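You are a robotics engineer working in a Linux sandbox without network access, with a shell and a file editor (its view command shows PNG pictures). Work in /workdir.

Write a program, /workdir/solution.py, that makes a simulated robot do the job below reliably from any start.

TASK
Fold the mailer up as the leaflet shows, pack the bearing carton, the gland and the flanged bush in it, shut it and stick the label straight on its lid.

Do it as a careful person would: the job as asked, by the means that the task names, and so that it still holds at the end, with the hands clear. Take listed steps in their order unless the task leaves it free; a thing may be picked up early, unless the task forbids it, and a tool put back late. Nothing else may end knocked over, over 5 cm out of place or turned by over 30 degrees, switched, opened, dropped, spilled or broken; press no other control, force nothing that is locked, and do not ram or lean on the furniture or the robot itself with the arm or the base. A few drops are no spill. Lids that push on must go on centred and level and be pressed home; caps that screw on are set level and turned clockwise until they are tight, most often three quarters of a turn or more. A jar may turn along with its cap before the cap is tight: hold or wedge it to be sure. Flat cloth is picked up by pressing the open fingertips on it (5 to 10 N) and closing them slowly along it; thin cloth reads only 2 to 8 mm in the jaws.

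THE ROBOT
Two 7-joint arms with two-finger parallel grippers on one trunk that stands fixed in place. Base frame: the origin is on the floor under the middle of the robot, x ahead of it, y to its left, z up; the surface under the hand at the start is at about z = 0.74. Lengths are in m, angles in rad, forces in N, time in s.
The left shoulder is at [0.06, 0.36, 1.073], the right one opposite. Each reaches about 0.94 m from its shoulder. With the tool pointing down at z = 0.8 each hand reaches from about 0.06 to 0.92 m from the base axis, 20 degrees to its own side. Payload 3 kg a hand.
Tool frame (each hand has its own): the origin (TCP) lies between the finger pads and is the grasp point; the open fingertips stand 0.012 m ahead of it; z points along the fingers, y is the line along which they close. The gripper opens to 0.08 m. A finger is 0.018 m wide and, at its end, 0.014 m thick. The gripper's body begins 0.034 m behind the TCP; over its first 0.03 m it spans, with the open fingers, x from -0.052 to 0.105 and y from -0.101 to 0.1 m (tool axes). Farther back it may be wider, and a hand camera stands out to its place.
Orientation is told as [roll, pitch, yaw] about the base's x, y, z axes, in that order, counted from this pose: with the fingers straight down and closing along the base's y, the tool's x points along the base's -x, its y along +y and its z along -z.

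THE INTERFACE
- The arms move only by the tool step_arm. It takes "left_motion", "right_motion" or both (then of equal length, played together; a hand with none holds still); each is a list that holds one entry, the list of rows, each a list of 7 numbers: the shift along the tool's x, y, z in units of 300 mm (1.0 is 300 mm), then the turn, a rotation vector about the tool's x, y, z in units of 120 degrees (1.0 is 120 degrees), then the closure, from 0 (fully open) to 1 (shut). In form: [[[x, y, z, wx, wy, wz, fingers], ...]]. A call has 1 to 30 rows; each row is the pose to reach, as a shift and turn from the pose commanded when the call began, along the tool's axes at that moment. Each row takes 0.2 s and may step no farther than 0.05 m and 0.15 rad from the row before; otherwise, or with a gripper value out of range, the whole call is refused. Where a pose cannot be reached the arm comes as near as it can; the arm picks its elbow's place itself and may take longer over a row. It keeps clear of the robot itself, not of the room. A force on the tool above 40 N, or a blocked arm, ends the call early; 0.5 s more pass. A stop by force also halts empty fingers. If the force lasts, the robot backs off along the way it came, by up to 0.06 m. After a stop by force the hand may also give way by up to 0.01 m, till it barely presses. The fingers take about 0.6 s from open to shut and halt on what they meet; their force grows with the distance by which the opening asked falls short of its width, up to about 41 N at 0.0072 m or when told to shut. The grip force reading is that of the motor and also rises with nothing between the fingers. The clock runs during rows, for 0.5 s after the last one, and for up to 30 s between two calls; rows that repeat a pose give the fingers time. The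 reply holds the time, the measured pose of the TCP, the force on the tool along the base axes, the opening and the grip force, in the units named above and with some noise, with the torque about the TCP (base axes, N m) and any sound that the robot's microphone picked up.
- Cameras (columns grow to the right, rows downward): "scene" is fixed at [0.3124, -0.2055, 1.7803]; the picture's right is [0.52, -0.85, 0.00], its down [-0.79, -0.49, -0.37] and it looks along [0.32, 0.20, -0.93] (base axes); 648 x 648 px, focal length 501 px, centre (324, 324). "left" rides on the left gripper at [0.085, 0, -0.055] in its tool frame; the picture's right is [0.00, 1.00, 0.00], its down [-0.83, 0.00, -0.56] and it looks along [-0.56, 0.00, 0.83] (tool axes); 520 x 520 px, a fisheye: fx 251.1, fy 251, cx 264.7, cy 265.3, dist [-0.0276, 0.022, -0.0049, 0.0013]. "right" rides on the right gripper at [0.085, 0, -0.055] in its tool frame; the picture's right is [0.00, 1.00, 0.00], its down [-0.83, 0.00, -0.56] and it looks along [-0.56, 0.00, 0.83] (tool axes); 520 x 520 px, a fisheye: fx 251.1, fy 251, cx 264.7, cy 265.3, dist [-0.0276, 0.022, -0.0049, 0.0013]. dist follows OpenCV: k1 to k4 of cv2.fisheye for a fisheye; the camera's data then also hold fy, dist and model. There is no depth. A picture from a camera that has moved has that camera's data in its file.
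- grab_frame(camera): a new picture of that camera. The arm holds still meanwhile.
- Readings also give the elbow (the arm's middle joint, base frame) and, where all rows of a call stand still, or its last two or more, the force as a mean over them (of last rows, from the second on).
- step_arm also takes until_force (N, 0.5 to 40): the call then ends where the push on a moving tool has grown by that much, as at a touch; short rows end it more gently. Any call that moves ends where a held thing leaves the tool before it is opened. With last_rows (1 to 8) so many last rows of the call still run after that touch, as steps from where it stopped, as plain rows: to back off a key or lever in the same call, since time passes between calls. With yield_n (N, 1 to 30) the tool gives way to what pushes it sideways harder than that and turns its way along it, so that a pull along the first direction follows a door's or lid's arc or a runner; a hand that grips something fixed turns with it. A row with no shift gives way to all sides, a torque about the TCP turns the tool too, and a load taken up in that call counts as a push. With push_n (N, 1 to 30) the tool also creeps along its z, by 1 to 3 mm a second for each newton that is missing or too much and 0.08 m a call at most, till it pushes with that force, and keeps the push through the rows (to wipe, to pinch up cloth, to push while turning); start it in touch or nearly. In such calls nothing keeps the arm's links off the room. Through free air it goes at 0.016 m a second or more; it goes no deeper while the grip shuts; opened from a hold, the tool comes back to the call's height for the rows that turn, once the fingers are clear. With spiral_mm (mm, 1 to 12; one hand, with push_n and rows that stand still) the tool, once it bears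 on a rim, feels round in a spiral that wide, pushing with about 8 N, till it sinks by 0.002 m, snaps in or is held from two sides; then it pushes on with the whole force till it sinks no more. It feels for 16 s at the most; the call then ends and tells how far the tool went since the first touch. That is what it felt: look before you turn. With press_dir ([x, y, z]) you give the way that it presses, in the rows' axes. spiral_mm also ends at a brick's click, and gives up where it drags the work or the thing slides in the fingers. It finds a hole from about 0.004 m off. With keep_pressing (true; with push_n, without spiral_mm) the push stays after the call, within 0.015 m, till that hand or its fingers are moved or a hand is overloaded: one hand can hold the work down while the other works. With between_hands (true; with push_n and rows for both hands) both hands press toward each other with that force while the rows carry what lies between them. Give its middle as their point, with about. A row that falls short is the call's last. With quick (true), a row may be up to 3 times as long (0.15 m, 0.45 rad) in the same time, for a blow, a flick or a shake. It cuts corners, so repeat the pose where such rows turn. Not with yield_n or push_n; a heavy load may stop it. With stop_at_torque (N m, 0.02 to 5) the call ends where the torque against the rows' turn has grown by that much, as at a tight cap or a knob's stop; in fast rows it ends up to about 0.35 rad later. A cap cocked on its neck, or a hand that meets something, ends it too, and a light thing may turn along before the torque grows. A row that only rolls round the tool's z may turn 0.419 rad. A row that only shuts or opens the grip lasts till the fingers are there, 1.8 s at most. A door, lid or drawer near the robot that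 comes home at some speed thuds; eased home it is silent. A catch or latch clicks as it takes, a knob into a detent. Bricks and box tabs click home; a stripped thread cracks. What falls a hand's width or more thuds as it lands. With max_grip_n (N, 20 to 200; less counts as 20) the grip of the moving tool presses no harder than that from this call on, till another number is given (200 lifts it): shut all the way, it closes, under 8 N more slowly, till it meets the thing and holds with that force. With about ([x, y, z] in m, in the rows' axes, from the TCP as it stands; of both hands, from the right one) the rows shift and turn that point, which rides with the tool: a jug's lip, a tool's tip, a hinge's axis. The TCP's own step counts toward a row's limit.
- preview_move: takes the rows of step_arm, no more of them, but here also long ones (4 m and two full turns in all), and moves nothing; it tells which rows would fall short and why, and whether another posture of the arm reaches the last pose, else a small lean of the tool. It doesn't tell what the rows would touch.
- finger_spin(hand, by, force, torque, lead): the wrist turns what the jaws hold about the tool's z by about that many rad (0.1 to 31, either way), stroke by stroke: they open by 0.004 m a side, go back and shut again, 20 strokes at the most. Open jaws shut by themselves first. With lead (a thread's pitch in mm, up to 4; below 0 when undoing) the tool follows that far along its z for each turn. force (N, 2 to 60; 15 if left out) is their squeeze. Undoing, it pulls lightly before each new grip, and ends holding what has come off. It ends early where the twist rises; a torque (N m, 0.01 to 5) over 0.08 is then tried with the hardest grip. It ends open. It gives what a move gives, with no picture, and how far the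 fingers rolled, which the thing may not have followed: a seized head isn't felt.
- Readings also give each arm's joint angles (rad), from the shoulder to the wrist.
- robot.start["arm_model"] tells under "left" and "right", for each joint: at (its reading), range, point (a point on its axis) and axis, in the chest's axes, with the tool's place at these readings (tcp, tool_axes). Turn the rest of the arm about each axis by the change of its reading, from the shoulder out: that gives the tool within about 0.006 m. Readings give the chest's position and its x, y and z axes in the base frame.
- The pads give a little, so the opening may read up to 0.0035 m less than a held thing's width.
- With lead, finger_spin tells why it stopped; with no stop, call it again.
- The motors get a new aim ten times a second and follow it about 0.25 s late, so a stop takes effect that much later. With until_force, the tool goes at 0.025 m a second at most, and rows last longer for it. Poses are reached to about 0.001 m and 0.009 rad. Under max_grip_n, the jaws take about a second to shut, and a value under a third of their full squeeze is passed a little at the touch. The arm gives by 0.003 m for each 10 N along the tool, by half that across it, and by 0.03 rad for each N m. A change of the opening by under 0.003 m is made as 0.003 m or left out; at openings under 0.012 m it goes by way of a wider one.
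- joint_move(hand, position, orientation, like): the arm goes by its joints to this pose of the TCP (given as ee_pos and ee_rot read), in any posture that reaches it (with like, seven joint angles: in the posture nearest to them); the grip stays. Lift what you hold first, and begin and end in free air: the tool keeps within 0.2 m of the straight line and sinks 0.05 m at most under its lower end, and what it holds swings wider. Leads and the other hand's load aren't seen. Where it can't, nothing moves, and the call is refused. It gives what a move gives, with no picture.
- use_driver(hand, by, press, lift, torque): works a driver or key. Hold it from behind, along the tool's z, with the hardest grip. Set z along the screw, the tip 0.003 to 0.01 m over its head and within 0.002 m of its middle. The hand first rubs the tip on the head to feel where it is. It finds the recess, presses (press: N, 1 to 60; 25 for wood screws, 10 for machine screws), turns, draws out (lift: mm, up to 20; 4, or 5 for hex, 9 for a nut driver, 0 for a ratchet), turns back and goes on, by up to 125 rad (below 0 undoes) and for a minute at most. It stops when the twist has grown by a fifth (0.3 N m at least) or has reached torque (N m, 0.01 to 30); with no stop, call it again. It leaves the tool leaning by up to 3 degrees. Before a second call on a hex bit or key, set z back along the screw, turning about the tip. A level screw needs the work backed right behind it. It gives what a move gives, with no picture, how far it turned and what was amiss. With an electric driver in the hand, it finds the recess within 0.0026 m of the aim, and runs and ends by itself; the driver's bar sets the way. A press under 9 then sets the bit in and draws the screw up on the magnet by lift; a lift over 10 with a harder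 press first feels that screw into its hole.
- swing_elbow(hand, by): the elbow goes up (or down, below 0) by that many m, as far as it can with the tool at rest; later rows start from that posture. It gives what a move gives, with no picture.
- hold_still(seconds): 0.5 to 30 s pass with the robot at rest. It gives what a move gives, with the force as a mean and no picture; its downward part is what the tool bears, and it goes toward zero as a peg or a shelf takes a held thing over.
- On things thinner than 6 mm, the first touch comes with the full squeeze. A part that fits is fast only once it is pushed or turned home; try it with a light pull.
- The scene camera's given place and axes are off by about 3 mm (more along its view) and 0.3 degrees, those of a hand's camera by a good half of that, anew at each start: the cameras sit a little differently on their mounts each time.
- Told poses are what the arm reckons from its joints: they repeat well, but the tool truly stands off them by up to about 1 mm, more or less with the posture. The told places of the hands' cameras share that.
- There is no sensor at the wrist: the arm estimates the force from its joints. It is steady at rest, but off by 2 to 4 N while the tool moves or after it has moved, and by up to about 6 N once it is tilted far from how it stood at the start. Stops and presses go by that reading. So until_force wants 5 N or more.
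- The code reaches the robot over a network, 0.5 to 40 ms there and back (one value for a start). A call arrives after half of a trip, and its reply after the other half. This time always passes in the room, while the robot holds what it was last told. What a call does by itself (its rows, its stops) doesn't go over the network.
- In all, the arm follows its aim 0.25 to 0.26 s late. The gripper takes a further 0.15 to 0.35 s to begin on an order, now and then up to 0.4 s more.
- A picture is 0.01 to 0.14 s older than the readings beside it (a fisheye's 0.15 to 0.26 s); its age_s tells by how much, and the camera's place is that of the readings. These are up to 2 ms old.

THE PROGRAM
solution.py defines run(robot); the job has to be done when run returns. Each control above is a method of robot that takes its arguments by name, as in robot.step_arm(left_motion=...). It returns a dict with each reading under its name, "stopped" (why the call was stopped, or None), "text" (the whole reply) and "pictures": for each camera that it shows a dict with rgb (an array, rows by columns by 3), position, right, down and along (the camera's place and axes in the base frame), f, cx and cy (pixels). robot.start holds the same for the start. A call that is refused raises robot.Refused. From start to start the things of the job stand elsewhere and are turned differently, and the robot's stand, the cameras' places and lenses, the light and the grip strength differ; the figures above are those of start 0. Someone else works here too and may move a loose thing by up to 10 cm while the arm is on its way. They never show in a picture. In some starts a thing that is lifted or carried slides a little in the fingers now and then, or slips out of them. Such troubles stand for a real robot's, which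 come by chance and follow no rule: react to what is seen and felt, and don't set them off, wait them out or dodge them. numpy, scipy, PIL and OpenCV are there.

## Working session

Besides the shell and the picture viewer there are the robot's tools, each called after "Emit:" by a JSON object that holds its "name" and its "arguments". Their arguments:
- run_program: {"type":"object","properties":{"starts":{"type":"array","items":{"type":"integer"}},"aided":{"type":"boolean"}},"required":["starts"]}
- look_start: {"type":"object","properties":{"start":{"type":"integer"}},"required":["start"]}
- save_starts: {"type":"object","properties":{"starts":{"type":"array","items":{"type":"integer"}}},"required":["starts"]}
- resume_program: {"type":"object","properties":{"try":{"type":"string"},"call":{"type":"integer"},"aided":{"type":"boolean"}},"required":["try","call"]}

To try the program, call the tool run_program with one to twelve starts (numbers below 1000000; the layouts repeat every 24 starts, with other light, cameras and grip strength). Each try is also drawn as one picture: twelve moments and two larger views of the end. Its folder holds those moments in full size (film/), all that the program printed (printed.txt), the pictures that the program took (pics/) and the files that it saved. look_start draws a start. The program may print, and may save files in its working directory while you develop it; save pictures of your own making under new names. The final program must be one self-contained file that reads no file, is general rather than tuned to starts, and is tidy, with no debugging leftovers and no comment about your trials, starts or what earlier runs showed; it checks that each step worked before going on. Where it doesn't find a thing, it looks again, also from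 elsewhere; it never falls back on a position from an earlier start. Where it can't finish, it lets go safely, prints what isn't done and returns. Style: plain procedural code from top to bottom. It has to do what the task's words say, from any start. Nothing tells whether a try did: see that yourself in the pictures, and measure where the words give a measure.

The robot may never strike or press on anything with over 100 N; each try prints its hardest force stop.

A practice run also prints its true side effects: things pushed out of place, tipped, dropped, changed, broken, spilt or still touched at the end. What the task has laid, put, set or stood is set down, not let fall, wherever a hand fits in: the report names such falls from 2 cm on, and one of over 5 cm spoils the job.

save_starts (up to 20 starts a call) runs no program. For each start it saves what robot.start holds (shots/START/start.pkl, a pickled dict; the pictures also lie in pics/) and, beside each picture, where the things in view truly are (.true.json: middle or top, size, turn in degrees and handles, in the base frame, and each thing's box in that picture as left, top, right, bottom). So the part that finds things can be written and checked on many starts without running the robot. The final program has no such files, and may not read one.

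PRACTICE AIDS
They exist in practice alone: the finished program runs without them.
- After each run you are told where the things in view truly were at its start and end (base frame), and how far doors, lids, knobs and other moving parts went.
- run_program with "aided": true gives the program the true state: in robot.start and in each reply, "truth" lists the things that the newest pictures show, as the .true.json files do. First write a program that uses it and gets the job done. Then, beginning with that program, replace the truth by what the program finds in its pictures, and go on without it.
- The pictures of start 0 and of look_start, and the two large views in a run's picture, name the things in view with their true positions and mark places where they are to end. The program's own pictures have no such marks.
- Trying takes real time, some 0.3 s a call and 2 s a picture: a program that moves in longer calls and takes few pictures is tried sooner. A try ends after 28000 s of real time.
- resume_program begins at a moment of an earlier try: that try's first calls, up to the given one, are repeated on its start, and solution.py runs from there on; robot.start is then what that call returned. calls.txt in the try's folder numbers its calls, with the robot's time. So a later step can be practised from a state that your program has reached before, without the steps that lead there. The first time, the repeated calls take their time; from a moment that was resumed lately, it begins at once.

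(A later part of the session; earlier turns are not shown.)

```bash
cd /workdir && cat src/a_see.py
```

```text
# ---------------------------------------------------------------- seeing

MOUNT_SPREAD = np.array([1.8, 1.8, 2.2, 0.2, 0.2, 0.2])     # mm and degrees that a camera may sit off its told place
WINDOW = np.ones((7, 7), np.uint8)


def sorted_picture(hand, picture):
    """The picture with its pixels sorted by colour. The table's wood sets the white balance.

    Only broad wood counts as table, since the card's cut edges have the same colour.
    """
    red, green, blue = cv2.split(cv2.GaussianBlur(picture['rgb'].astype(np.float32), (0, 0), 0.7))
    rows, columns = np.indices(red.shape) - np.array([picture['cy'], picture['cx']])[:, None, None]
    usable = (np.hypot(rows, columns) < 272) & (rows < 168 - 0.0011 * columns ** 2)
    tint, flush = (blue - red) / (blue + red + 12), (red - green) / (red + green + 12)
    light = (red + green + blue) / 3
    brown = usable & (tint < -0.15) & (tint > -0.42) & (flush < 0.2) & (light > 50)
    tint, flush, light = tint - np.median(tint[brown]) - 0.28, flush - np.median(flush[brown]) + 0.1, light / np.median(light[brown])
    grey, wood = usable & (np.abs(tint) < 0.15), usable & (np.abs(tint + 0.29) < 0.12) & (flush < 0.2)
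    return dict(picture, hand=hand, yellow=-tint - flush - 0.18, light=light, blueness=blue - red, blue=usable & (tint > 0.22),
                wood=wood, table=cv2.morphologyEx(np.uint8(wood), cv2.MORPH_OPEN, WINDOW) > 0,
                white=grey & (light > 1.25), dark=grey & (light < 0.85))


def take_pictures(*hands):
    note(S['robot'].hold_still(seconds=0.5))
    return [sorted_picture(hand, note(S['robot'].grab_frame(camera=hand))['pictures'][hand]) for hand in hands]


def project(picture, positions, mount=None):
    """The pixels of positions in a fisheye picture."""
    mount = S['mount'][picture['hand']] if mount is None else mount
    axes = np.array([picture['right'], picture['down'], picture['along']])
    seen = ((positions - picture['position']) @ axes.T - mount[:3] / 1000) @ turn(mount[3:], 1)
    aside = np.hypot(seen[..., 0], seen[..., 1]) + 1e-9
    angle = np.minimum(np.arctan2(aside, seen[..., 2]), 1.6)
    bent = angle * np.polyval([*picture['dist'][::-1], 1], angle ** 2)
    return seen[..., :2] * (bent / aside)[..., None] * (picture['f'], picture['fy']) + (picture['cx'], picture['cy'])


def sample(image, pixels):
    """An image's values at a two-dimensional array of pixels."""
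    return cv2.remap(np.asarray(image, np.float32), np.asarray(pixels, np.float32), None, cv2.INTER_LINEAR)


def covered(image, faces):
    mask = np.zeros(image.shape, np.uint8)
    for face in faces:
        cv2.fillPoly(mask, [np.round(face * 8).astype(np.int32)], 1, shift=3)
    return mask


def edge_image(signal, inside, outside):
    """An image that falls through zero where the inside colour gives way to the outside one."""
    near = cv2.dilate(inside.astype(np.uint8), WINDOW) & cv2.dilate(outside.astype(np.uint8), WINDOW)
    return np.where(near, signal - (cv2.dilate(signal, WINDOW) + cv2.erode(signal, WINDOW)) / 2, np.nan)


def edge_offsets(edges, faces, reach):
    """For the points round some faces: the way out, and how many pixels that way the edge is seen (inf where it is not)."""
    points = np.vstack(faces)
    tangents = np.vstack([(np.roll(face, -1, 0) - np.roll(face, 1, 0)) * np.copysign(1, cv2.contourArea(face.astype(np.float32), True))
                          for face in faces])
    normals = tangents[:, ::-1] * (1, -1) / (np.linalg.norm(tangents, axis=1, keepdims=True) + 1e-9)
    steps = np.arange(-reach, reach + 0.1, 0.5)
    profile = sample(edges, points[:, None] + steps[:, None] * normals[:, None])
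    on_rim = sample(covered(edges, faces), points[:, None] + np.array([[2.5], [5]]) * normals[:, None]).max(axis=1) < 0.3
    falling = (profile[:, :-1] > 0) & (profile[:, 1:] < 0) & on_rim[:, None]
    crossings = np.where(falling, steps[:-1] + 0.5 * profile[:, :-1] / np.maximum(-np.diff(profile), 1e-9), np.inf)
    return normals, crossings[np.arange(len(points)), np.abs(crossings).argmin(axis=1)]


def fit_edges(edge_images, draw, guess, spread, reaches=(14, 10, 7, 5, 4, 3, 3)):
    """The values, near the guess, for which the faces that `draw` gives for each picture end at that picture's edges."""
    def points(change):
        return np.vstack([np.vstack(faces) for faces in draw(guess + change * spread)])
    change = np.zeros(len(guess))
    for reach in reaches:
        found = [edge_offsets(*entry, reach) for entry in zip(edge_images, draw(guess + change * spread))]
        normals, offsets = (np.concatenate(part) for part in zip(*found))
        seen, now = np.isfinite(offsets), points(change)
        slopes = np.column_stack([((points(change + step) - now) * normals).sum(axis=1)[seen] * 100 for step in np.eye(len(guess)) / 100])
        weights = 0.4 / (1 + (4 * offsets[seen] / reach) ** 2)
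        change += np.linalg.solve(slopes.T * weights @ slopes + np.eye(len(guess)), slopes.T * weights @ offsets[seen] - change)
    return guess + change * spread


def best_frame(pictures, points, votes, around, reach, turns, stride):
    """The frame, within `reach` m and `turns` degrees of another, in which the pixels of some points get the most votes."""
    step = np.array([stride, stride, 10])
    span = np.ceil([reach, reach, turns] / step)
    for _ in range(3):
        xs, ys, yaws = (middle + size * np.arange(-count, count + 1) for middle, size, count in zip(around, step, span))
        shifts = np.array([(x, y, 0) for x in xs for y in ys])
        tally = np.array([sum(votes(picture, project(picture, shifts[:, None] + place((0, 0, yaw), points))) for picture in pictures)
                          for yaw in yaws])
        yaw, shift = np.unravel_index(tally.argmax(), tally.shape)
        around, step, span = (*shifts[shift, :2], yaws[yaw]), step / 3, (3, 3, 3)
    return around


# ---------------------------------------------------------------- seeing the mailer

MID = 1.5           # mm, half the card's thickness
# Each panel of the flat blank: the panel that it hangs on, and its corners (mm), counter-clockwise from its crease.
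MIDDLE_PANELS = {
    'floor': (None, [(-98.3, -59), (98.3, -59), (98.3, 59), (-98.3, 59)]),
    'front wall': ('floor', [(95, -59), (-95, -59), (-95, -123.5), (-11, -123.5), (-7, -114), (7, -114), (11, -123.5), (95, -123.5)]),
    'back wall': ('floor', [(-95, 59), (95, 59), (95, 124.1), (-95, 124.1)]),
    'lid': ('back wall', [(-87, 124.1), (87, 124.1), (87, 238.7), (-87, 238.7)]),
    'tuck': ('lid', [(-82.5, 238.7), (82.5, 238.7), (82.5, 279), (77, 291.5), (64, 297), (-64, 297), (-77, 291.5), (-82.5, 279)])}
SIDE_PANELS = {
    'front ear': ('front wall', [(94.9, -61), (94.9, -120), (125, -120), (149.5, -106), (149.5, -61)]),
    'back ear': ('back wall', [(94.9, 120), (94.9, 61), (149.5, 61), (149.5, 106), (125, 120)]),
    'outer wall': ('floor', [(98.3, 59.5), (98.3, -59.5), (163.3, -59.5), (163.3, 59.5)]),
    'wall top': ('outer wall', [(163.3, 55.5), (163.3, -55.5), (170, -55.5), (170, 55.5)]),
    'inner wall': ('wall top', [(170, 55.5), (170, -55.5), (232.5, -52.5), (232.5, 52.5)]),
    'wing': ('lid', [(87, 232), (87, 127), (105, 133), (120, 146), (142, 175), (142, 211.5)])}


def dense(polygon, spacing):
    corners = np.asarray(polygon, float)
    rim = np.vstack([np.linspace(a, b, max(1, int(np.ceil(np.linalg.norm(b - a) / spacing))), endpoint=False)
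                     for a, b in zip(corners, np.roll(corners, -1, axis=0))])
    return np.column_stack([rim, np.zeros(len(rim))])


def all_panels():
    """For each panel: the one that it hangs on, a point of its crease, the crease's direction and the panel's rim."""
    outlines = dict(MIDDLE_PANELS)
    for hand in HANDS:
        for name, (parent, corners) in SIDE_PANELS.items():
            own = corners if hand == 'right' else [(-x, y) for x, y in corners[1::-1] + corners[:1:-1]]
            outlines[hand + ' ' + name] = (parent if parent in MIDDLE_PANELS else hand + ' ' + parent, own)
    rims = {name: (parent, dense(corners, 6) + UP * MID) for name, (parent, corners) in outlines.items()}
    return {name: (parent, rim[0], (rim[1] - rim[0]) / np.linalg.norm(rim[1] - rim[0]), rim) for name, (parent, rim) in rims.items()}


PANELS = all_panels()
OUTLINE = np.vstack([rim for *_, rim in PANELS.values()])[::4]


def folded(angles):
    """Each panel's rim and normal in the mailer's frame, for the angles of the creases that are not flat."""
    poses = {None: (np.eye(3), np.zeros(3))}
    for name, (parent, pivot, axis, _) in PANELS.items():
        rotation, shift = poses[parent]
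        fold = turn(axis, angles[name]) if name in angles else np.eye(3)
        poses[name] = (rotation @ fold, shift + rotation @ (pivot - fold @ pivot))
    return [(rim @ poses[name][0].T + poses[name][1], poses[name][0][:, 2]) for name, (*_, rim) in PANELS.items()]


def mailer_faces(picture, frame, angles, mount=None):
    """The panels' faces that are turned to the camera, in pixels."""
    eye = local(frame, picture['position'])
    faces = [rim + normal * MID * np.clip((eye - rim[0]) @ normal / 10, -1, 1) for rim, normal in folded(angles)]
    return np.split(project(picture, place(frame, np.vstack(faces)), mount), np.cumsum([len(face) for face in faces[:-1]]))


def card_edges(pictures):
    return [edge_image(picture['blueness'], cv2.dilate(np.uint8(picture['blue']), WINDOW, iterations=2), picture['table']) for picture in pictures]


def search_mailer(pictures, angles, around, reach, turns):
    """The frame in which the mailer's shape covers the most card and the least table."""
    faces = [rim[::4] for rim, _ in folded(angles)]
    ends = np.cumsum([len(face) for face in faces[:-1]])

    def votes(picture, candidates):
        image = cv2.resize(np.float32(2.0 * picture['blue'] - picture['wood']), None, fx=0.25, fy=0.25, interpolation=cv2.INTER_AREA)
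        return np.array([np.vdot(image, covered(image, np.split(pixels / 4 - 0.375, ends))) for pixels in candidates])
    return best_frame(pictures, np.vstack(faces), votes, around, reach, turns, 0.03)


def fit_mailer(pictures, frame, angles):
    """The mailer's frame and the angles of its folded creases."""
    def draw(values):
        return [mailer_faces(picture, values[:3], dict(zip(angles, values[3:]))) for picture in pictures]
    values = fit_edges(card_edges(pictures), draw, np.array([*frame, *angles.values()], float), np.array([0.01, 0.01, 4] + [3] * len(angles)))
    return tuple(values[:3]), dict(zip(angles, values[3:]))


def fit_cameras(pictures, frame):
    """Finds how the hands' cameras really sit, from views of the flat blank. Returns its frame."""
    def draw(values):
        return [mailer_faces(picture, values[:3], {}, values[3:].reshape(2, 6)[HANDS.index(picture['hand'])]) for picture in pictures]
    values = fit_edges(card_edges(pictures), draw, np.r_[frame, np.zeros(12)], np.r_[0.01, 0.01, 4, MOUNT_SPREAD, MOUNT_SPREAD])
    S['mount'] = dict(zip(HANDS, values[3:].reshape(2, 6)))
    return tuple(values[:3])


def misfit(pictures, frame, angles):
    """The share of the mailer's picture in which the table shows instead, or card where the table should."""
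    wrong = right = 0
    for picture in pictures:
        mask = covered(picture['blue'], mailer_faces(picture, frame, angles))
        flat = covered(picture['blue'], mailer_faces(picture, frame, {}))
        wrong += (picture['table'] & (cv2.erode(mask, WINDOW) > 0)).sum() + (picture['blue'] & (flat > cv2.dilate(mask, WINDOW))).sum()
        right += (picture['blue'] & (mask > 0)).sum()
    return (wrong + 30) / (wrong + right + 30)


# ---------------------------------------------------------------- seeing the table, the parts and the label

MAP_CELL = 2.0      # mm
MAP = np.stack(np.meshgrid(np.arange(0.1, 1.1, MAP_CELL / 1000), np.arange(-0.8, 0.8, MAP_CELL / 1000), [TABLE], indexing='ij'), -1)[:, :, 0]
PART_HEIGHT = {'bearing carton': 10, 'gland': 13, 'flanged bush': 18}     # mm, of what marks a part in a picture
PART_CORNERS = {'bearing carton': 4, 'gland': 6, 'flanged bush': 0}
FEEDER_TOP = 75.3
FEEDER_SIDE = (0.57, -0.42, -90.0)      # the middle of the table's right half
FEEDER_OUTLINE = dense([(-60, -17), (-30, -42), (30, -42), (60, -17), (60, 101), (-60, 101)], 200)
LABEL_OUTLINE = dense([(-30, -40), (30, -40), (30, 40), (-30, 40)], 4)


def map_cells(positions):
    cells = np.clip(np.round((positions[..., :2] - MAP[0, 0, :2]) * 1000 / MAP_CELL).astype(int), 0, np.array(MAP.shape[:2]) - 1)
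    return cells[..., 0], cells[..., 1]


def paint(image, positions, value):
    cv2.fillConvexPoly(image, cv2.convexHull(np.column_stack(map_cells(positions)[::-1]).astype(np.int32)), value)


def map_table(pictures, frame, label):
    """The table's front edge, and for each cell of the map how far (mm) it lies from the feeder, the leaflet and the table's other rims."""
    seen = np.uint8(sum(sample(picture['wood'], project(picture, MAP)) for picture in pictures) > 0.5)
    bright = np.uint8(sum(sample(picture['wood'] & (picture['light'] > 0.6), project(picture, MAP)) for picture in pictures) > 0.5)
    front = int(np.median(cv2.erode(bright, WINDOW)[:, np.abs(MAP[0, :, 1]) < 0.5].argmax(axis=0))) - 3
    paint(seen, place(frame, OUTLINE), 1)
    pieces = cv2.connectedComponents(cv2.morphologyEx(seen, cv2.MORPH_OPEN, WINDOW))[1]
    _, holes, sizes, _ = cv2.connectedComponentsWithStats(np.uint8(pieces != pieces[map_cells(place(frame, (0, 0, 0)))]))
    free = np.uint8((holes == 0) | (sizes[holes, cv2.CC_STAT_AREA] * MAP_CELL ** 2 < 7000))
    free[:front + 12] = 1
    paint(free, place(label, FEEDER_OUTLINE), 0)
    return MAP[front, 0, 0], MAP_CELL * (cv2.distanceTransform(free, cv2.DIST_L2, 5) - cv2.distanceTransform(1 - free, cv2.DIST_L2, 5))


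def free_room(positions):
    return S['room'][map_cells(positions)].min()


def find_part(picture, name):
    """How well the best place in a picture looks like the part (about 1), and its frame."""
    pixels = project(picture, MAP + UP * PART_HEIGHT[name] / 1000)
    yellow, light = sample(picture['yellow'], pixels), sample(picture['light'], pixels)
    blue = sample(cv2.dilate(picture['blue'].astype(np.uint8), WINDOW[:5, :5]), pixels)
    strange = np.clip(1 - blue - sample(picture['wood'], pixels), 0, 1)
    pale = np.clip(-(yellow + 0.03) / 0.07, 0, 1) * (1 - blue)
    across, along = np.mgrid[-30:31, -30:31] * MAP_CELL

    def ring(image, inner, outer, corners=0):
        zone = np.clip(np.minimum(np.hypot(across, along) - inner, outer - np.hypot(across, along)) / MAP_CELL + 0.5, 0, 1)
        return cv2.filter2D(image, -1, zone * np.cos(corners * np.arctan2(along, across)) / zone.sum())
    if name == 'bearing carton':
        score = 0.95 * ring(pale, -2, 28) - 1.7 * ring(strange, 48, 56)
    elif name == 'gland':
        score = 1.2 * (ring(pale, 12, 19) - ring(pale, -2, 9)) - 2 * ring(strange, 32, 40)
    else:
        shade = 1 - ring(light, -2, 9) / (ring(light, 11, 16) + ring(light, 24, 34) + 0.01) * 2
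        score = 2 * shade - 2 * ring(np.maximum(pale, blue), -2, 18) - 2 * ring(strange, 32, 40)
    column, row = (pixels - (picture['cx'], picture['cy'])).transpose(2, 0, 1)
    in_view = (np.hypot(column, row) < 238) & (row < np.where(np.abs(column) < 75, 140, 55))       # off the rim and the open fingers
    score = np.where(in_view & (S['room'] > 15) & (MAP[..., 0] > S['edge']) & (from_shoulder('left', MAP.T)[0].T < 0.88), score, 0)
    peak = np.unravel_index(score.argmax(), score.shape)
    near = np.linalg.norm(MAP - MAP[peak], axis=-1) < 0.012
    middle = np.average(MAP[near], axis=0, weights=np.maximum(score[near] - score[peak] + 0.12, 0))
    corners = PART_CORNERS[name]
    if not corners:
        return score[peak], (*middle[:2], 0.0)
    headings, radii = np.arange(0, 360, 5), np.linspace(0.9, 1.1, 5) * (30 if corners == 4 else 19.5)
    around = middle + (radii[:, None, None] * np.array([heading(a) for a in headings]) + UP * PART_HEIGHT[name]) / 1000
    wave = -sample(np.maximum(picture['yellow'], -0.14), project(picture, around)).sum(axis=0) @ np.exp(1j * corners * np.radians(headings))
    return score[peak], (*middle[:2], np.angle(wave, deg=True) / corners + (45 if corners == 4 else 0))


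def share_of(pictures, colour, frame, points):
    return max(sample(picture[colour], project(picture, place(frame, points)[None])).mean() for picture in pictures)


def fit_label(pictures, frame, top, reaches):
    """How well the label shows (about 1) near a frame at a height, and its own frame."""
    edges = [edge_image(picture['light'], picture['white'], ~picture['white']) for picture in pictures]
    frame = tuple(fit_edges(edges, lambda values: [[project(picture, place(values, LABEL_OUTLINE + UP * top))] for picture in pictures],
                            np.array(frame), np.array([0.01, 0.01, 5]), reaches))
    return share_of(pictures, 'white', frame, 0.88 * LABEL_OUTLINE + UP * top), frame


def find_label(pictures, around, reach):
    """How well the label shows on its feeder (about 1), and its frame. The feeder lies toward its Y."""
    label = np.vstack([LABEL_OUTLINE[::2] * share for share in (0.88, 0.4)]) + UP * FEEDER_TOP
    feeder = np.array([(x, y, FEEDER_TOP) for x in range(-51, 52, 17) for y in range(0, 91, 15) if abs(x) > 40 or y > 50])

    def votes(picture, candidates):
        return sum(sample(picture[colour] * 1.0 - picture['wood'], pixels).sum(axis=1)
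                   for colour, pixels in zip(('white', 'dark'), np.split(candidates, [len(label)], axis=1)))
    frame = best_frame(pictures, np.vstack([label, feeder]), votes, around, reach, 60, 0.009)
    score, frame = fit_label(pictures, frame, FEEDER_TOP, (5, 4, 3, 2, 2))
    return min(score, share_of(pictures, 'dark', frame, feeder)), frame


# ---------------------------------------------------------------- looking

BASE = (0.0, 0.0, 0.0)
GOOD_FIT = 0.02


def look_pose(frame, hand, shift=(0, 0, 0)):
    """The hand high beside the mailer, with its camera over the front wall."""
    return tip_pose(frame, np.add((SIDE[hand] * 180, -25, 220), shift), -90, gap=80)


def rest_pose(hand):
    return tip_pose(BASE, (480, -SIDE[hand] * 430, 230), 180, gap=80)


def square_to_robot(frame):
    return max(0.44, frame[0]), frame[1], -90.0


def apart(a, b):
    """By how many mm two frames differ, at 150 mm from their middle."""
    return 1000 * np.hypot(a[0] - b[0], a[1] - b[1]) + 150 * abs(np.radians(wrap(a[2] - b[2])))


def see_mailer(hands, *folds):
    """Finds the mailer, from where the hands are or else from elsewhere, and notes which of these sets of new folds it shows."""
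    options = [{**S['folds'], **fold} for fold in folds or [{}]]
    for shift in (None, (0, 0, 40), (0, 30, 80)):
        if shift:
            travel_both({hand: (*look_pose(square_to_robot(S['frame']), hand, shift)[:2], None) for hand in hands}, 260)
        pictures = take_pictures(*hands)
        for moved in (False, True):
            fits = [fit_mailer(pictures, search_mailer(pictures, angles, S['frame'], 0.14, 40) if moved else S['frame'], angles) for angles in options]
            misfits = [misfit(pictures, *fit) + 0.001 * rank for rank, fit in enumerate(fits)]
            best = np.argmin(misfits); vet(pictures, *fits[best], options, misfits)
            if misfits[best] < GOOD_FIT:
                S.update(frame=fits[best][0], angles=fits[best][1], folds=options[best])
                return S['frame']
    raise Trouble('the mailer does not look as it should')


def has_moved(*hands):
    return apart(S['frame'], see_mailer(hands)) > 7


def look(hand, *folds, shift=(0, 0, 0)):
    travel(hand, look_pose(S['frame'], hand, shift), 200)
    return see_mailer([hand], *folds)


def angle_of(crease):
    return S['angles'].get(crease, 0)


def see_part(name, pictures=()):
    """Finds a part in the pictures at hand, or else looks for it from high over the table. Returns its frame."""
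    for spot in (None, (470, 330, 280), (600, 330, 280), (470, 160, 300)):
        if spot:
            travel('left', tip_pose(BASE, spot, 180, gap=80), 290)
            pictures = take_pictures('left')
        score, frame = max([find_part(picture, name) for picture in pictures] + [(0, BASE)]); vet_part(pictures, name, score, frame)
        if score > 0.6:
            S['parts'][name] = frame
            return frame
    raise Trouble('the %s was not found' % name)


def see_label(pictures, around, reach):
    for spot in (None, (520, -400, 290), (680, -400, 290)):
        if spot:
            travel('right', tip_pose(BASE, spot, 180, gap=80), 290)
            pictures, around, reach = take_pictures('right'), FEEDER_SIDE, 0.24
        score, frame = find_label(pictures, around, reach); vet_label(pictures, score, frame)
        if score > 0.8:
            S['label'] = frame
            return frame
    raise Trouble('the label was not found')


def survey():
    """Looks the table over from both sides and from above the blank."""
    for _ in range(3):
        S.update(mount={hand: np.zeros(6) for hand in HANDS}, folds={}, angles={}, parts={})
        travel_both({hand: tip_pose(BASE, (490, -SIDE[hand] * 380, 320), -90 * SIDE[hand], 90 * SIDE[hand], 12, gap=80) for hand in HANDS}, 330)
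        pictures = take_pictures(*HANDS)
        frame = search_mailer(pictures, {}, (0.5, -0.05, 0), 0.24, 180)
        travel_both({hand: look_pose(square_to_robot(frame), hand) for hand in HANDS}, 230)
        pictures += take_pictures(*HANDS)
        S['frame'] = fit_cameras(pictures, search_mailer(pictures, {}, frame, 0.05, 180)); vet(pictures, S['frame'], {}, [{}], [0])
        if max(misfit(pictures[:2], S['frame'], {}), misfit(pictures[2:], S['frame'], {})) < GOOD_FIT:
            break
    else:
        raise Trouble('the flat mailer was not found')
    S['edge'], S['room'] = map_table(pictures, S['frame'], see_label(pictures[1::2], FEEDER_SIDE, 0.24))
    for name in PART_HEIGHT:
        see_part(name, pictures[::2])
```

```bash
cd /workdir && cat src/c_fold.py
```

```text
# ---------------------------------------------------------------- folding

WALL_HINGE, WALL_HEIGHT = 59.0, 64.5
EAR_HINGE, EAR_LENGTH = 94.9, 55.0
SIDE_HINGE = 98.3
PINCH_X, PINCH_ROLL = 76.0, 10.0
PINCH_FORCE = 32
LIFT_DEPTH = 17.0
CLAMP_RADIUS = 34.0


def outward(hand):
    return 90 - 90 * SIDE[hand]


def front_pose(frame, hand, point, tilt, roll, gap, offset=(0, 0, 0), twist=0.0):
    """A hand whose fingers close across the front wall: tilted toward the robot, and rolled to its own side.

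    The offset (mm: outward, toward the lid, along the fingers) names the place in the hand that lies at the point.
    """
    lean = turn(UP, frame[2] + twist) @ turn((1, 0, 0), tilt) @ turn((0, 1, 0), roll * SIDE[hand])
    return place(frame, point) - lean @ (np.multiply(offset, (SIDE[hand], 1, -1))) / 1000, lean @ turn(UP, outward(hand) + 180) @ DOWN_POSE, gap


def front_point(hand, angle, radius, outside=0.0):
    return (SIDE[hand] * PINCH_X, -WALL_HINGE - radius * cos(angle) - outside * sin(angle), MID + radius * sin(angle) - outside * cos(angle))


def pinch_pose(frame, hand, angle=90, radius=52, gap=0, roll=PINCH_ROLL):
    return front_pose(frame, hand, front_point(hand, angle, radius), 90 - angle, roll, gap)


def tipped(frame, holder, angle, waypoint):
    """A waypoint that goes along when the mailer is tipped about the floor's edge on the holding hand's side."""
    pivot = place(frame, (SIDE[holder] * SIDE_HINGE, 0, 0))
    tip = turn(heading(frame[2] + 90), SIDE[holder] * angle)
    return pivot + tip @ (waypoint[0] - pivot), tip @ waypoint[1], waypoint[2]


def floor_pose(frame, z):
    return tip_pose(frame, (-50, 20, z), 180, 180, 18, -HALF_FINGER)


def raise_front_wall(frame, hand):
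    """The other hand holds the floor down. A finger lifts the front wall where it overhangs the table, takes it and stands it upright."""
    def pushing(angle, tilt, beyond=-0.5, gap=80, back=0):
        return front_pose(frame, hand, front_point(hand, angle, WALL_HEIGHT + beyond, MID), tilt, 0, gap, (0, -gap / 2, TIP - LIFT_DEPTH + back))

    def pinching(angle):
        return pinch_pose(frame, hand, angle, WALL_HEIGHT + TIP - LIFT_DEPTH, roll=0)
    holder = OTHER[hand]
    start = {holder: floor_pose(frame, 18), hand: pushing(0, 17, 5, back=38)}
    travel_both({key: raised(pose, 70) for key, pose in start.items()}, 120)
    check(not has_moved(*HANDS), 'the mailer has moved')
    move_both({key: [pose] for key, pose in start.items()})
    move_both({holder: [floor_pose(frame, 6)], hand: [pushing(0, 17, 4, back=22)]}, step=6)
    move_both({holder: [floor_pose(frame, -3)], hand: [pushing(0, 17, 3.5)]}, step=2.5); st('beside', frame)
    move(hand, pushing(0, 17, -1), step=2)
    move(hand, pushing(8, 24, -1), pushing(16, 32, -1), pushing(26, 40), step=4, swing=3)
    move(hand, *[pushing(angle, min(40, 90 - angle)) for angle in (34, 42, 50, 55)], step=6)
    move(hand, *[pushing(55, 35, gap=gap) for gap in (68, 56, 44, 32, 20, 8)], *[pinching(55)] * 3, max_grip_n=200); st('pinched', frame)
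    check(holds_card(hand), 'the front wall was not caught')
    travel(holder, look_pose(S['work'], holder), 130)
    move(hand, *[pinching(angle) for angle in (62, 70, 80, 90)], step=6); st('upright', frame)


def take_front_wall(hand, radius=52, angle=90):
    """Pinches the front wall, unless the hand has it already. A wall that has sprung back is stood up again."""
    for tries in range(3):
        if holds_card(hand):
            return
        if tries:
            back_off(hand)
            look(hand, {}, {'front wall': 55})
        frame, now = S['frame'], angle if angle_of('front wall') > 80 else angle_of('front wall')
        travel(hand, pinch_pose(frame, hand, now, 90, 30), 120)
        if not (play({hand: [pinch_pose(frame, hand, now, radius + 6, 30)]}, step=12) or play({hand: [pinch_pose(frame, hand, now, radius, 30)]}, step=2)):
            grip(hand, 0, 3, max_grip_n=PINCH_FORCE)
            move(hand, *[pinch_pose(frame, hand, between, radius) for between in np.linspace(now, angle, 3)[1:]], step=6); st('taken', frame)
            S['folds']['front wall'] = 90
    check(holds_card(hand), 'the front wall is not in the fingers')


def leave_front_wall(hand):
    let_go(hand, 30)
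    move(hand, pinch_pose(S['frame'], hand, 90, 120, 30))


def bring_to_work():
    """Slides the blank to the table's edge, raises its front wall there, and draws it back by that wall to where it is folded."""
    S['work'] = work_frame()
    for _ in range(3):
        bring_to_edge()
        attempt(raise_front_wall, S['frame'], 'right')
        if holds_card('right'):
            break
        travel_both({hand: look_pose(S['frame'], hand) for hand in HANDS}, 200)
        see_mailer(HANDS, {}, {'front wall': 25})
    check(holds_card('right'), 'the front wall could not be raised')
    radius = WALL_HEIGHT + TIP - LIFT_DEPTH + 0.5
    for _ in range(3):
        take_front_wall('right', radius)
        move('right', *[pinch_pose(frame, 'right', radius=radius, roll=0) for frame in way_to_work(S['frame'])], step=20); st('drawn', S['work'])
        S['frame'] = S['work']
        look('left', {'front wall': 90}, {'front wall': 55})
        if holds_card('right') and apart(S['frame'], S['work']) < 25:
            return
    raise Trouble('the mailer could not be drawn back from the edge')


def crease_front_wall(frame, hand):
    """The other hand holds the blank down while the front finger sweeps the wall far over, so that it springs back less."""
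    def holding(z):
        return tip_pose(frame, (-45, 110, z), 180, 180, 22, -HALF_FINGER, 80)

    def sweep(angle, gap=40, roll=24):
        return front_pose(frame, hand, front_point(hand, angle, 50, MID), 0, roll, gap, (HALF_FINGER, -gap / 2, TIP))
    travel(OTHER[hand], holding(12), 120)
    move(OTHER[hand], holding(-3), step=3); st('held' + walls(frame), frame)
    move(hand, *[sweep(86, gap, 0) for gap in (12, 12, 12, 24, 40)], *[sweep(angle) for angle in (86, 100, 110, 120, 130, 140, 150, 150, 150)], step=8); st('over' + walls(frame), frame)
    move(hand, *[sweep(angle) for angle in (135, 120, 105, 86)], *[pinch_pose(frame, hand, gap=gap) for gap in (24, 12, 0, 0, 0)], step=12, max_grip_n=PINCH_FORCE); st('again' + walls(frame), frame)


def fold_front_ear(frame, hand):
    """The shut fingers sweep the upright front wall's ear round, nearly onto the wall; it springs back to square."""
    side = SIDE[hand]

    def sweep(angle, z=40):
        ahead = MID + 9.3 * abs(sin(angle)) + 17 * abs(cos(angle))
        point = (side * (EAR_HINGE + 38 * cos(angle) + ahead * sin(angle)), -WALL_HINGE + 38 * sin(angle) - ahead * cos(angle), z)
        return tip_pose(frame, point, outward(hand), outward(hand), 20)
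    travel(hand, sweep(-15, 75), 100)
    move(hand, sweep(-15), *[sweep(angle) for angle in range(0, 166, 15)], sweep(172), sweep(176), sweep(176), step=14); st('swept', frame)
    move(hand, *[sweep(angle) for angle in (160, 140, 120, 100, 80)], sweep(80, 90), step=20); st('rest', frame)


def back_ear_pose(frame, hand, angle, lean, under=0.0, radius=EAR_LENGTH):
    """The shut fingers' inner side touches the flat back wall's ear at a radius, with the tips `under` mm beyond that."""
    reach = radius * cos(angle) + MID * sin(angle) - under * sin(lean)
    z = MID + radius * sin(angle) - MID * cos(angle) - under * cos(lean)
    return tip_pose(frame, (SIDE[hand] * (EAR_HINGE + reach), 84, z), outward(hand), outward(hand), lean, HALF_FINGER)


def fold_back_ear(frame, hand):
    """The other hand tips the blank so that the fingers get under the back ear, and they fold it right over."""
    holder = OTHER[hand]
    hold = S['aim'][holder]

    def ear(tip, *pose):
        return tipped(frame, holder, tip, back_ear_pose(frame, hand, *pose))

    def holding(tip):
        return raised(tipped(frame, holder, tip, hold), 0 if angle_of(holder + ' front ear') else EAR_LENGTH * sin(tip))
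    travel(hand, ear(8, 0, 33, 0, EAR_LENGTH + 30), 100)
    move(holder, holding(8), swing=3); st('tipped', frame)
    move(hand, ear(8, 0, 33, 17, EAR_LENGTH + 12), ear(8, 0, 33, 17, EAR_LENGTH + 1), step=8)
    steps = [(8, 8, 33, 16), (8, 18, 33, 14), (8, 28, 33, 12), (6, 38, 31, 11), (3, 50, 28, 11), (0, 62, 20, 11)]
    move_both({hand: [ear(*step) for step in steps], holder: [holding(step[0]) for step in steps]}, step=8); st('ear up', frame)
    over = [ear(0, angle, 0, 0, EAR_LENGTH - 11) for angle in (90, 105, 120, 135, 150, 162, 171, 176, 176)]
    move(hand, ear(0, 76, 10, 11), *over, step=12); st('over', frame)
    move(hand, *over[4::-1], ear(0, 80, 0, -30), step=20); st('rest', frame)


def raise_back_wall(frame, hand):
    """The hand swings the back wall up by its standing ear, and the blank gives a little under the pull.

    The other hand then leans the front wall in, so that its body presses the other back ear down and keeps the back wall up.
    """
    holder, start = OTHER[hand], angle_of('back wall')

    def holding(angle, gap=0):
        hinge = WALL_HINGE - np.interp(angle, (start, start + (68 - start) * 0.3, 68, 96), (0, 11, 13, 2))
        point = (SIDE[hand] * EAR_HINGE, hinge + 41 * cos(angle) - 47 * sin(angle), MID + 41 * sin(angle) + 47 * cos(angle))
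        return tip_pose(frame, point, -90, -90, np.interp(angle, (68, 96), (-12, 15)), gap=gap, depth=TIP)
    move(holder, pinch_pose(frame, holder, 78, CLAMP_RADIUS), swing=4)
    travel(hand, raised(holding(start, 44), 35), 110)
    move(hand, holding(start, 44), step=12)
    grip(hand, 0, 3, max_grip_n=20); st('ear held', frame)
    check(holds_card(hand), 'the back ear is not in the fingers')
    move(hand, *[holding(angle) for angle in (*np.arange(start + 4, 96, 4), 96, 96, 94)], step=6); st('back up' + walls(frame), frame)
    clamp = [pinch_pose(frame, holder, angle, CLAMP_RADIUS) for angle in (88, 94.5)]
    move(holder, *clamp, raised(clamp[-1], -5), step=2, swing=1.5); st('clamped' + walls(frame), frame)
    let_go(hand, 30)
    move(hand, raised(S['aim'][hand], 70)); st('off' + walls(frame), frame)


def side_point(outer, top, inner, radius):
    """A point (outward, up) on the underside of a side's inner wall, for the angles of the side's three creases."""
    angle = outer + top + inner
    return (SIDE_HINGE + 65 * cos(outer) + 6.7 * cos(outer + top) + radius * cos(angle) + MID * sin(angle),
            MID + 65 * sin(outer) + 6.7 * sin(outer + top) + radius * sin(angle) - MID * cos(angle))


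def side_pose(frame, hand, point, lean, gap, back, depth=0.0):
    return tip_pose(frame, (SIDE[hand] * point[0], -5, point[1]), -90, outward(hand), lean, back, gap, depth)


def raise_side(frame, hand):
    """The other hand tips the mailer so that a finger gets under the side, and it creases the outer wall upright."""
    holder = OTHER[hand]
    hold = S['aim'][holder]

    def pushing(tip, outer, flex, radius=61):
        lean = np.clip(72 - outer, -8, 38) + tip * 0.5
        return tipped(frame, holder, tip, side_pose(frame, hand, side_point(outer, flex, flex, radius), lean, 80, -40, 19))
    travel(hand, pushing(7, 0, 0, 85), 130)
    move(holder, tipped(frame, holder, 7, hold), swing=3); st('tipped', frame)
    move(hand, pushing(7, 0, 0, 63), step=8); st('under', frame)
    steps = [(7, 2, 2), (4, 6, 6), (0, 14, 8)]
    move_both({hand: [pushing(*step) for step in steps], holder: [tipped(frame, holder, step[0], hold) for step in steps]}, step=7); st('level', frame)
    move(hand, *[pushing(0, outer, 8) for outer in (22, 30, 40, 50, 60, 70, 77, 84)], step=11); st('raised', frame)
    move(hand, *[pushing(0, outer, 2) for outer in (70, 55, 40)], side_pose(frame, hand, (235, 160), 20, 80, -40), step=18); st('rest', frame)


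def loosen_clamp(frame, hand):
    """The clamping fingers open a little, so that the front wall leans out of the way of the side's top."""
    move(hand, *[(*raised(S['aim'][hand], -2)[:2], 8)] * 4, step=2); st('loose' + walls(frame), frame)
    grip(hand, 8, 3, push_n=14, keep_pressing=True); st('kept' + walls(frame), frame)
    adopt(hand)


def rolling_pose(frame, hand, angle):
    """The inner finger's back, and then its pad, on the inner wall that has been rolled over by this angle in all."""
    top = min(angle - 98, 98)
    lean = np.interp(angle, (185, 245), (15, -4))
    point = side_point(90, top, angle - 90 - top, np.interp(angle, (110, 140, 205, 240), (40, 18, 18, 46)))
    gap = 40 if angle < 175 else (SIDE_HINGE + 2 - point[0] + max(0, (point[1] - 66) * sin(lean))) / cos(lean)
    return side_pose(frame, hand, point, lean, gap, gap / 2 + (THICK_FINGER if angle < 180 - lean else 0))


def squeezing_pose(frame, hand, inner, z, gap=None):
    """The inner fingertip low on the inner wall, the outer finger's root on the outer wall's top."""
    width = max(11, (SIDE_HINGE + MID - inner) * cos(7) + (67 - z) * sin(7))
    return side_pose(frame, hand, (inner, z), -7, width if gap is None else gap, width / 2)


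def roll_side(frame, hand):
    """The fingers roll the inner wall over the ears, draw its tabs to their slots, and the palm presses them in till they click."""
    def upright(outer):
        return raised(side_pose(frame, hand, side_point(outer, 4, 4, 61), 15, 40, 20 + THICK_FINGER), -20)

    def palm(z):
        return side_pose(frame, hand, (95.5, z - TIP), 0, 24, 0)
    move(hand, *[side_pose(frame, hand, (218, z), 20, 40, 20 + THICK_FINGER) for z in (140, 140, 140, 140, 140, 80)], step=30)
    move(hand, *[upright(outer) for outer in (45, 55, 65, 75, 85, 90)], step=12); st('up', frame)
    move(hand, *[rolling_pose(frame, hand, angle) for angle in (110, 125, 140, 160, 170)], step=8); st('a170' + tab(hand) + walls(frame), frame)
    way = [rolling_pose(frame, hand, angle) for angle in (180, 190, 200, 215, 230, 240, 247)]
    for _ in range(4):
        drawing = [(79, 22), (82, 22), (85, 22.5), (88, 23), (91, 23), (92, 23, 8), (92, 23, 5), (92, 23, 0), (92, 23, 0)]
        move(hand, *way, *[squeezing_pose(frame, hand, *at) for at in drawing], step=7, max_grip_n=40); st('closed' + tab(hand) + walls(frame), frame)
        move(hand, *[squeezing_pose(frame, hand, 92, z, 0) for z in (23, 23, 15, 15, 15, 22.5)], step=2, max_grip_n=20); st('pushed' + tab(hand) + walls(frame), frame)
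        move(hand, *[palm(z) for z in (35, 35, 35, 35, 26, 26, 26, 38)], step=2); st('palm' + tab(hand) + walls(frame), frame)
        if clicks():
            move(hand, raised(S['aim'][hand], 80)); st('off', frame)
            return
        way = []
    raise Trouble('the tabs of the %s side did not click' % hand)


def fold_ears(hand, radius):
    front, back = {hand + ' front ear': 88}, {hand + ' back ear': 88}
    look(hand)
    for _ in range(3):
        take_front_wall(OTHER[hand], radius)
        for ear, step in ((' front ear', fold_front_ear), (' back ear', fold_back_ear)):
            if not angle_of(hand + ear):
                attempt(step, S['frame'], hand)
        look(hand, {**front, **back}, front, back, {}, shift=(0, 110, 0))
        if angle_of(hand + ' front ear') and angle_of(hand + ' back ear'):
            return
    raise Trouble('the %s ears did not fold' % hand)


def fold_back_wall():
    for _ in range(3):
        take_front_wall('right', CLAMP_RADIUS)
        attempt(raise_back_wall, S['frame'], 'left')
        look('left', *[{'back wall': angle} for angle in (88, 65, 45, 25, 0)])
        if angle_of('back wall') > 78:
            return
        check(angle_of('back wall') < 60, 'the back wall stuck halfway')
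    raise Trouble('the back wall did not stay up')


def side_angles(hand, *angles):
    return dict(zip((hand + ' outer wall', hand + ' wall top', hand + ' inner wall'), angles))


def fold_side(hand):
    for _ in range(3):
        attempt(raise_side, S['frame'], hand)
        look(hand, side_angles(hand, 42, 2, 2), side_angles(hand, 20, 2, 2), {})
        if angle_of(hand + ' outer wall') > 25:
            break
    else:
        raise Trouble('the %s side did not rise' % hand)
    if hand == 'left':
        loosen_clamp(S['frame'], 'right')
    roll_side(S['frame'], hand)
    look(hand, side_angles(hand, 90, 90, 90))


def erect():
    """Folds the blank up to an open box. One hand holds the front wall all the time."""
    attempt(crease_front_wall, S['frame'], 'right')
    take_front_wall('left')
    leave_front_wall('right')
    fold_ears('right', 52)
    take_front_wall('right', CLAMP_RADIUS)
    leave_front_wall('left')
    fold_ears('left', CLAMP_RADIUS)
    fold_back_wall()
    fold_side('left')
    take_front_wall('left', 45, 87.5)
    leave_front_wall('right')
    look('right')
    fold_side('right')
    leave_front_wall('left')
```

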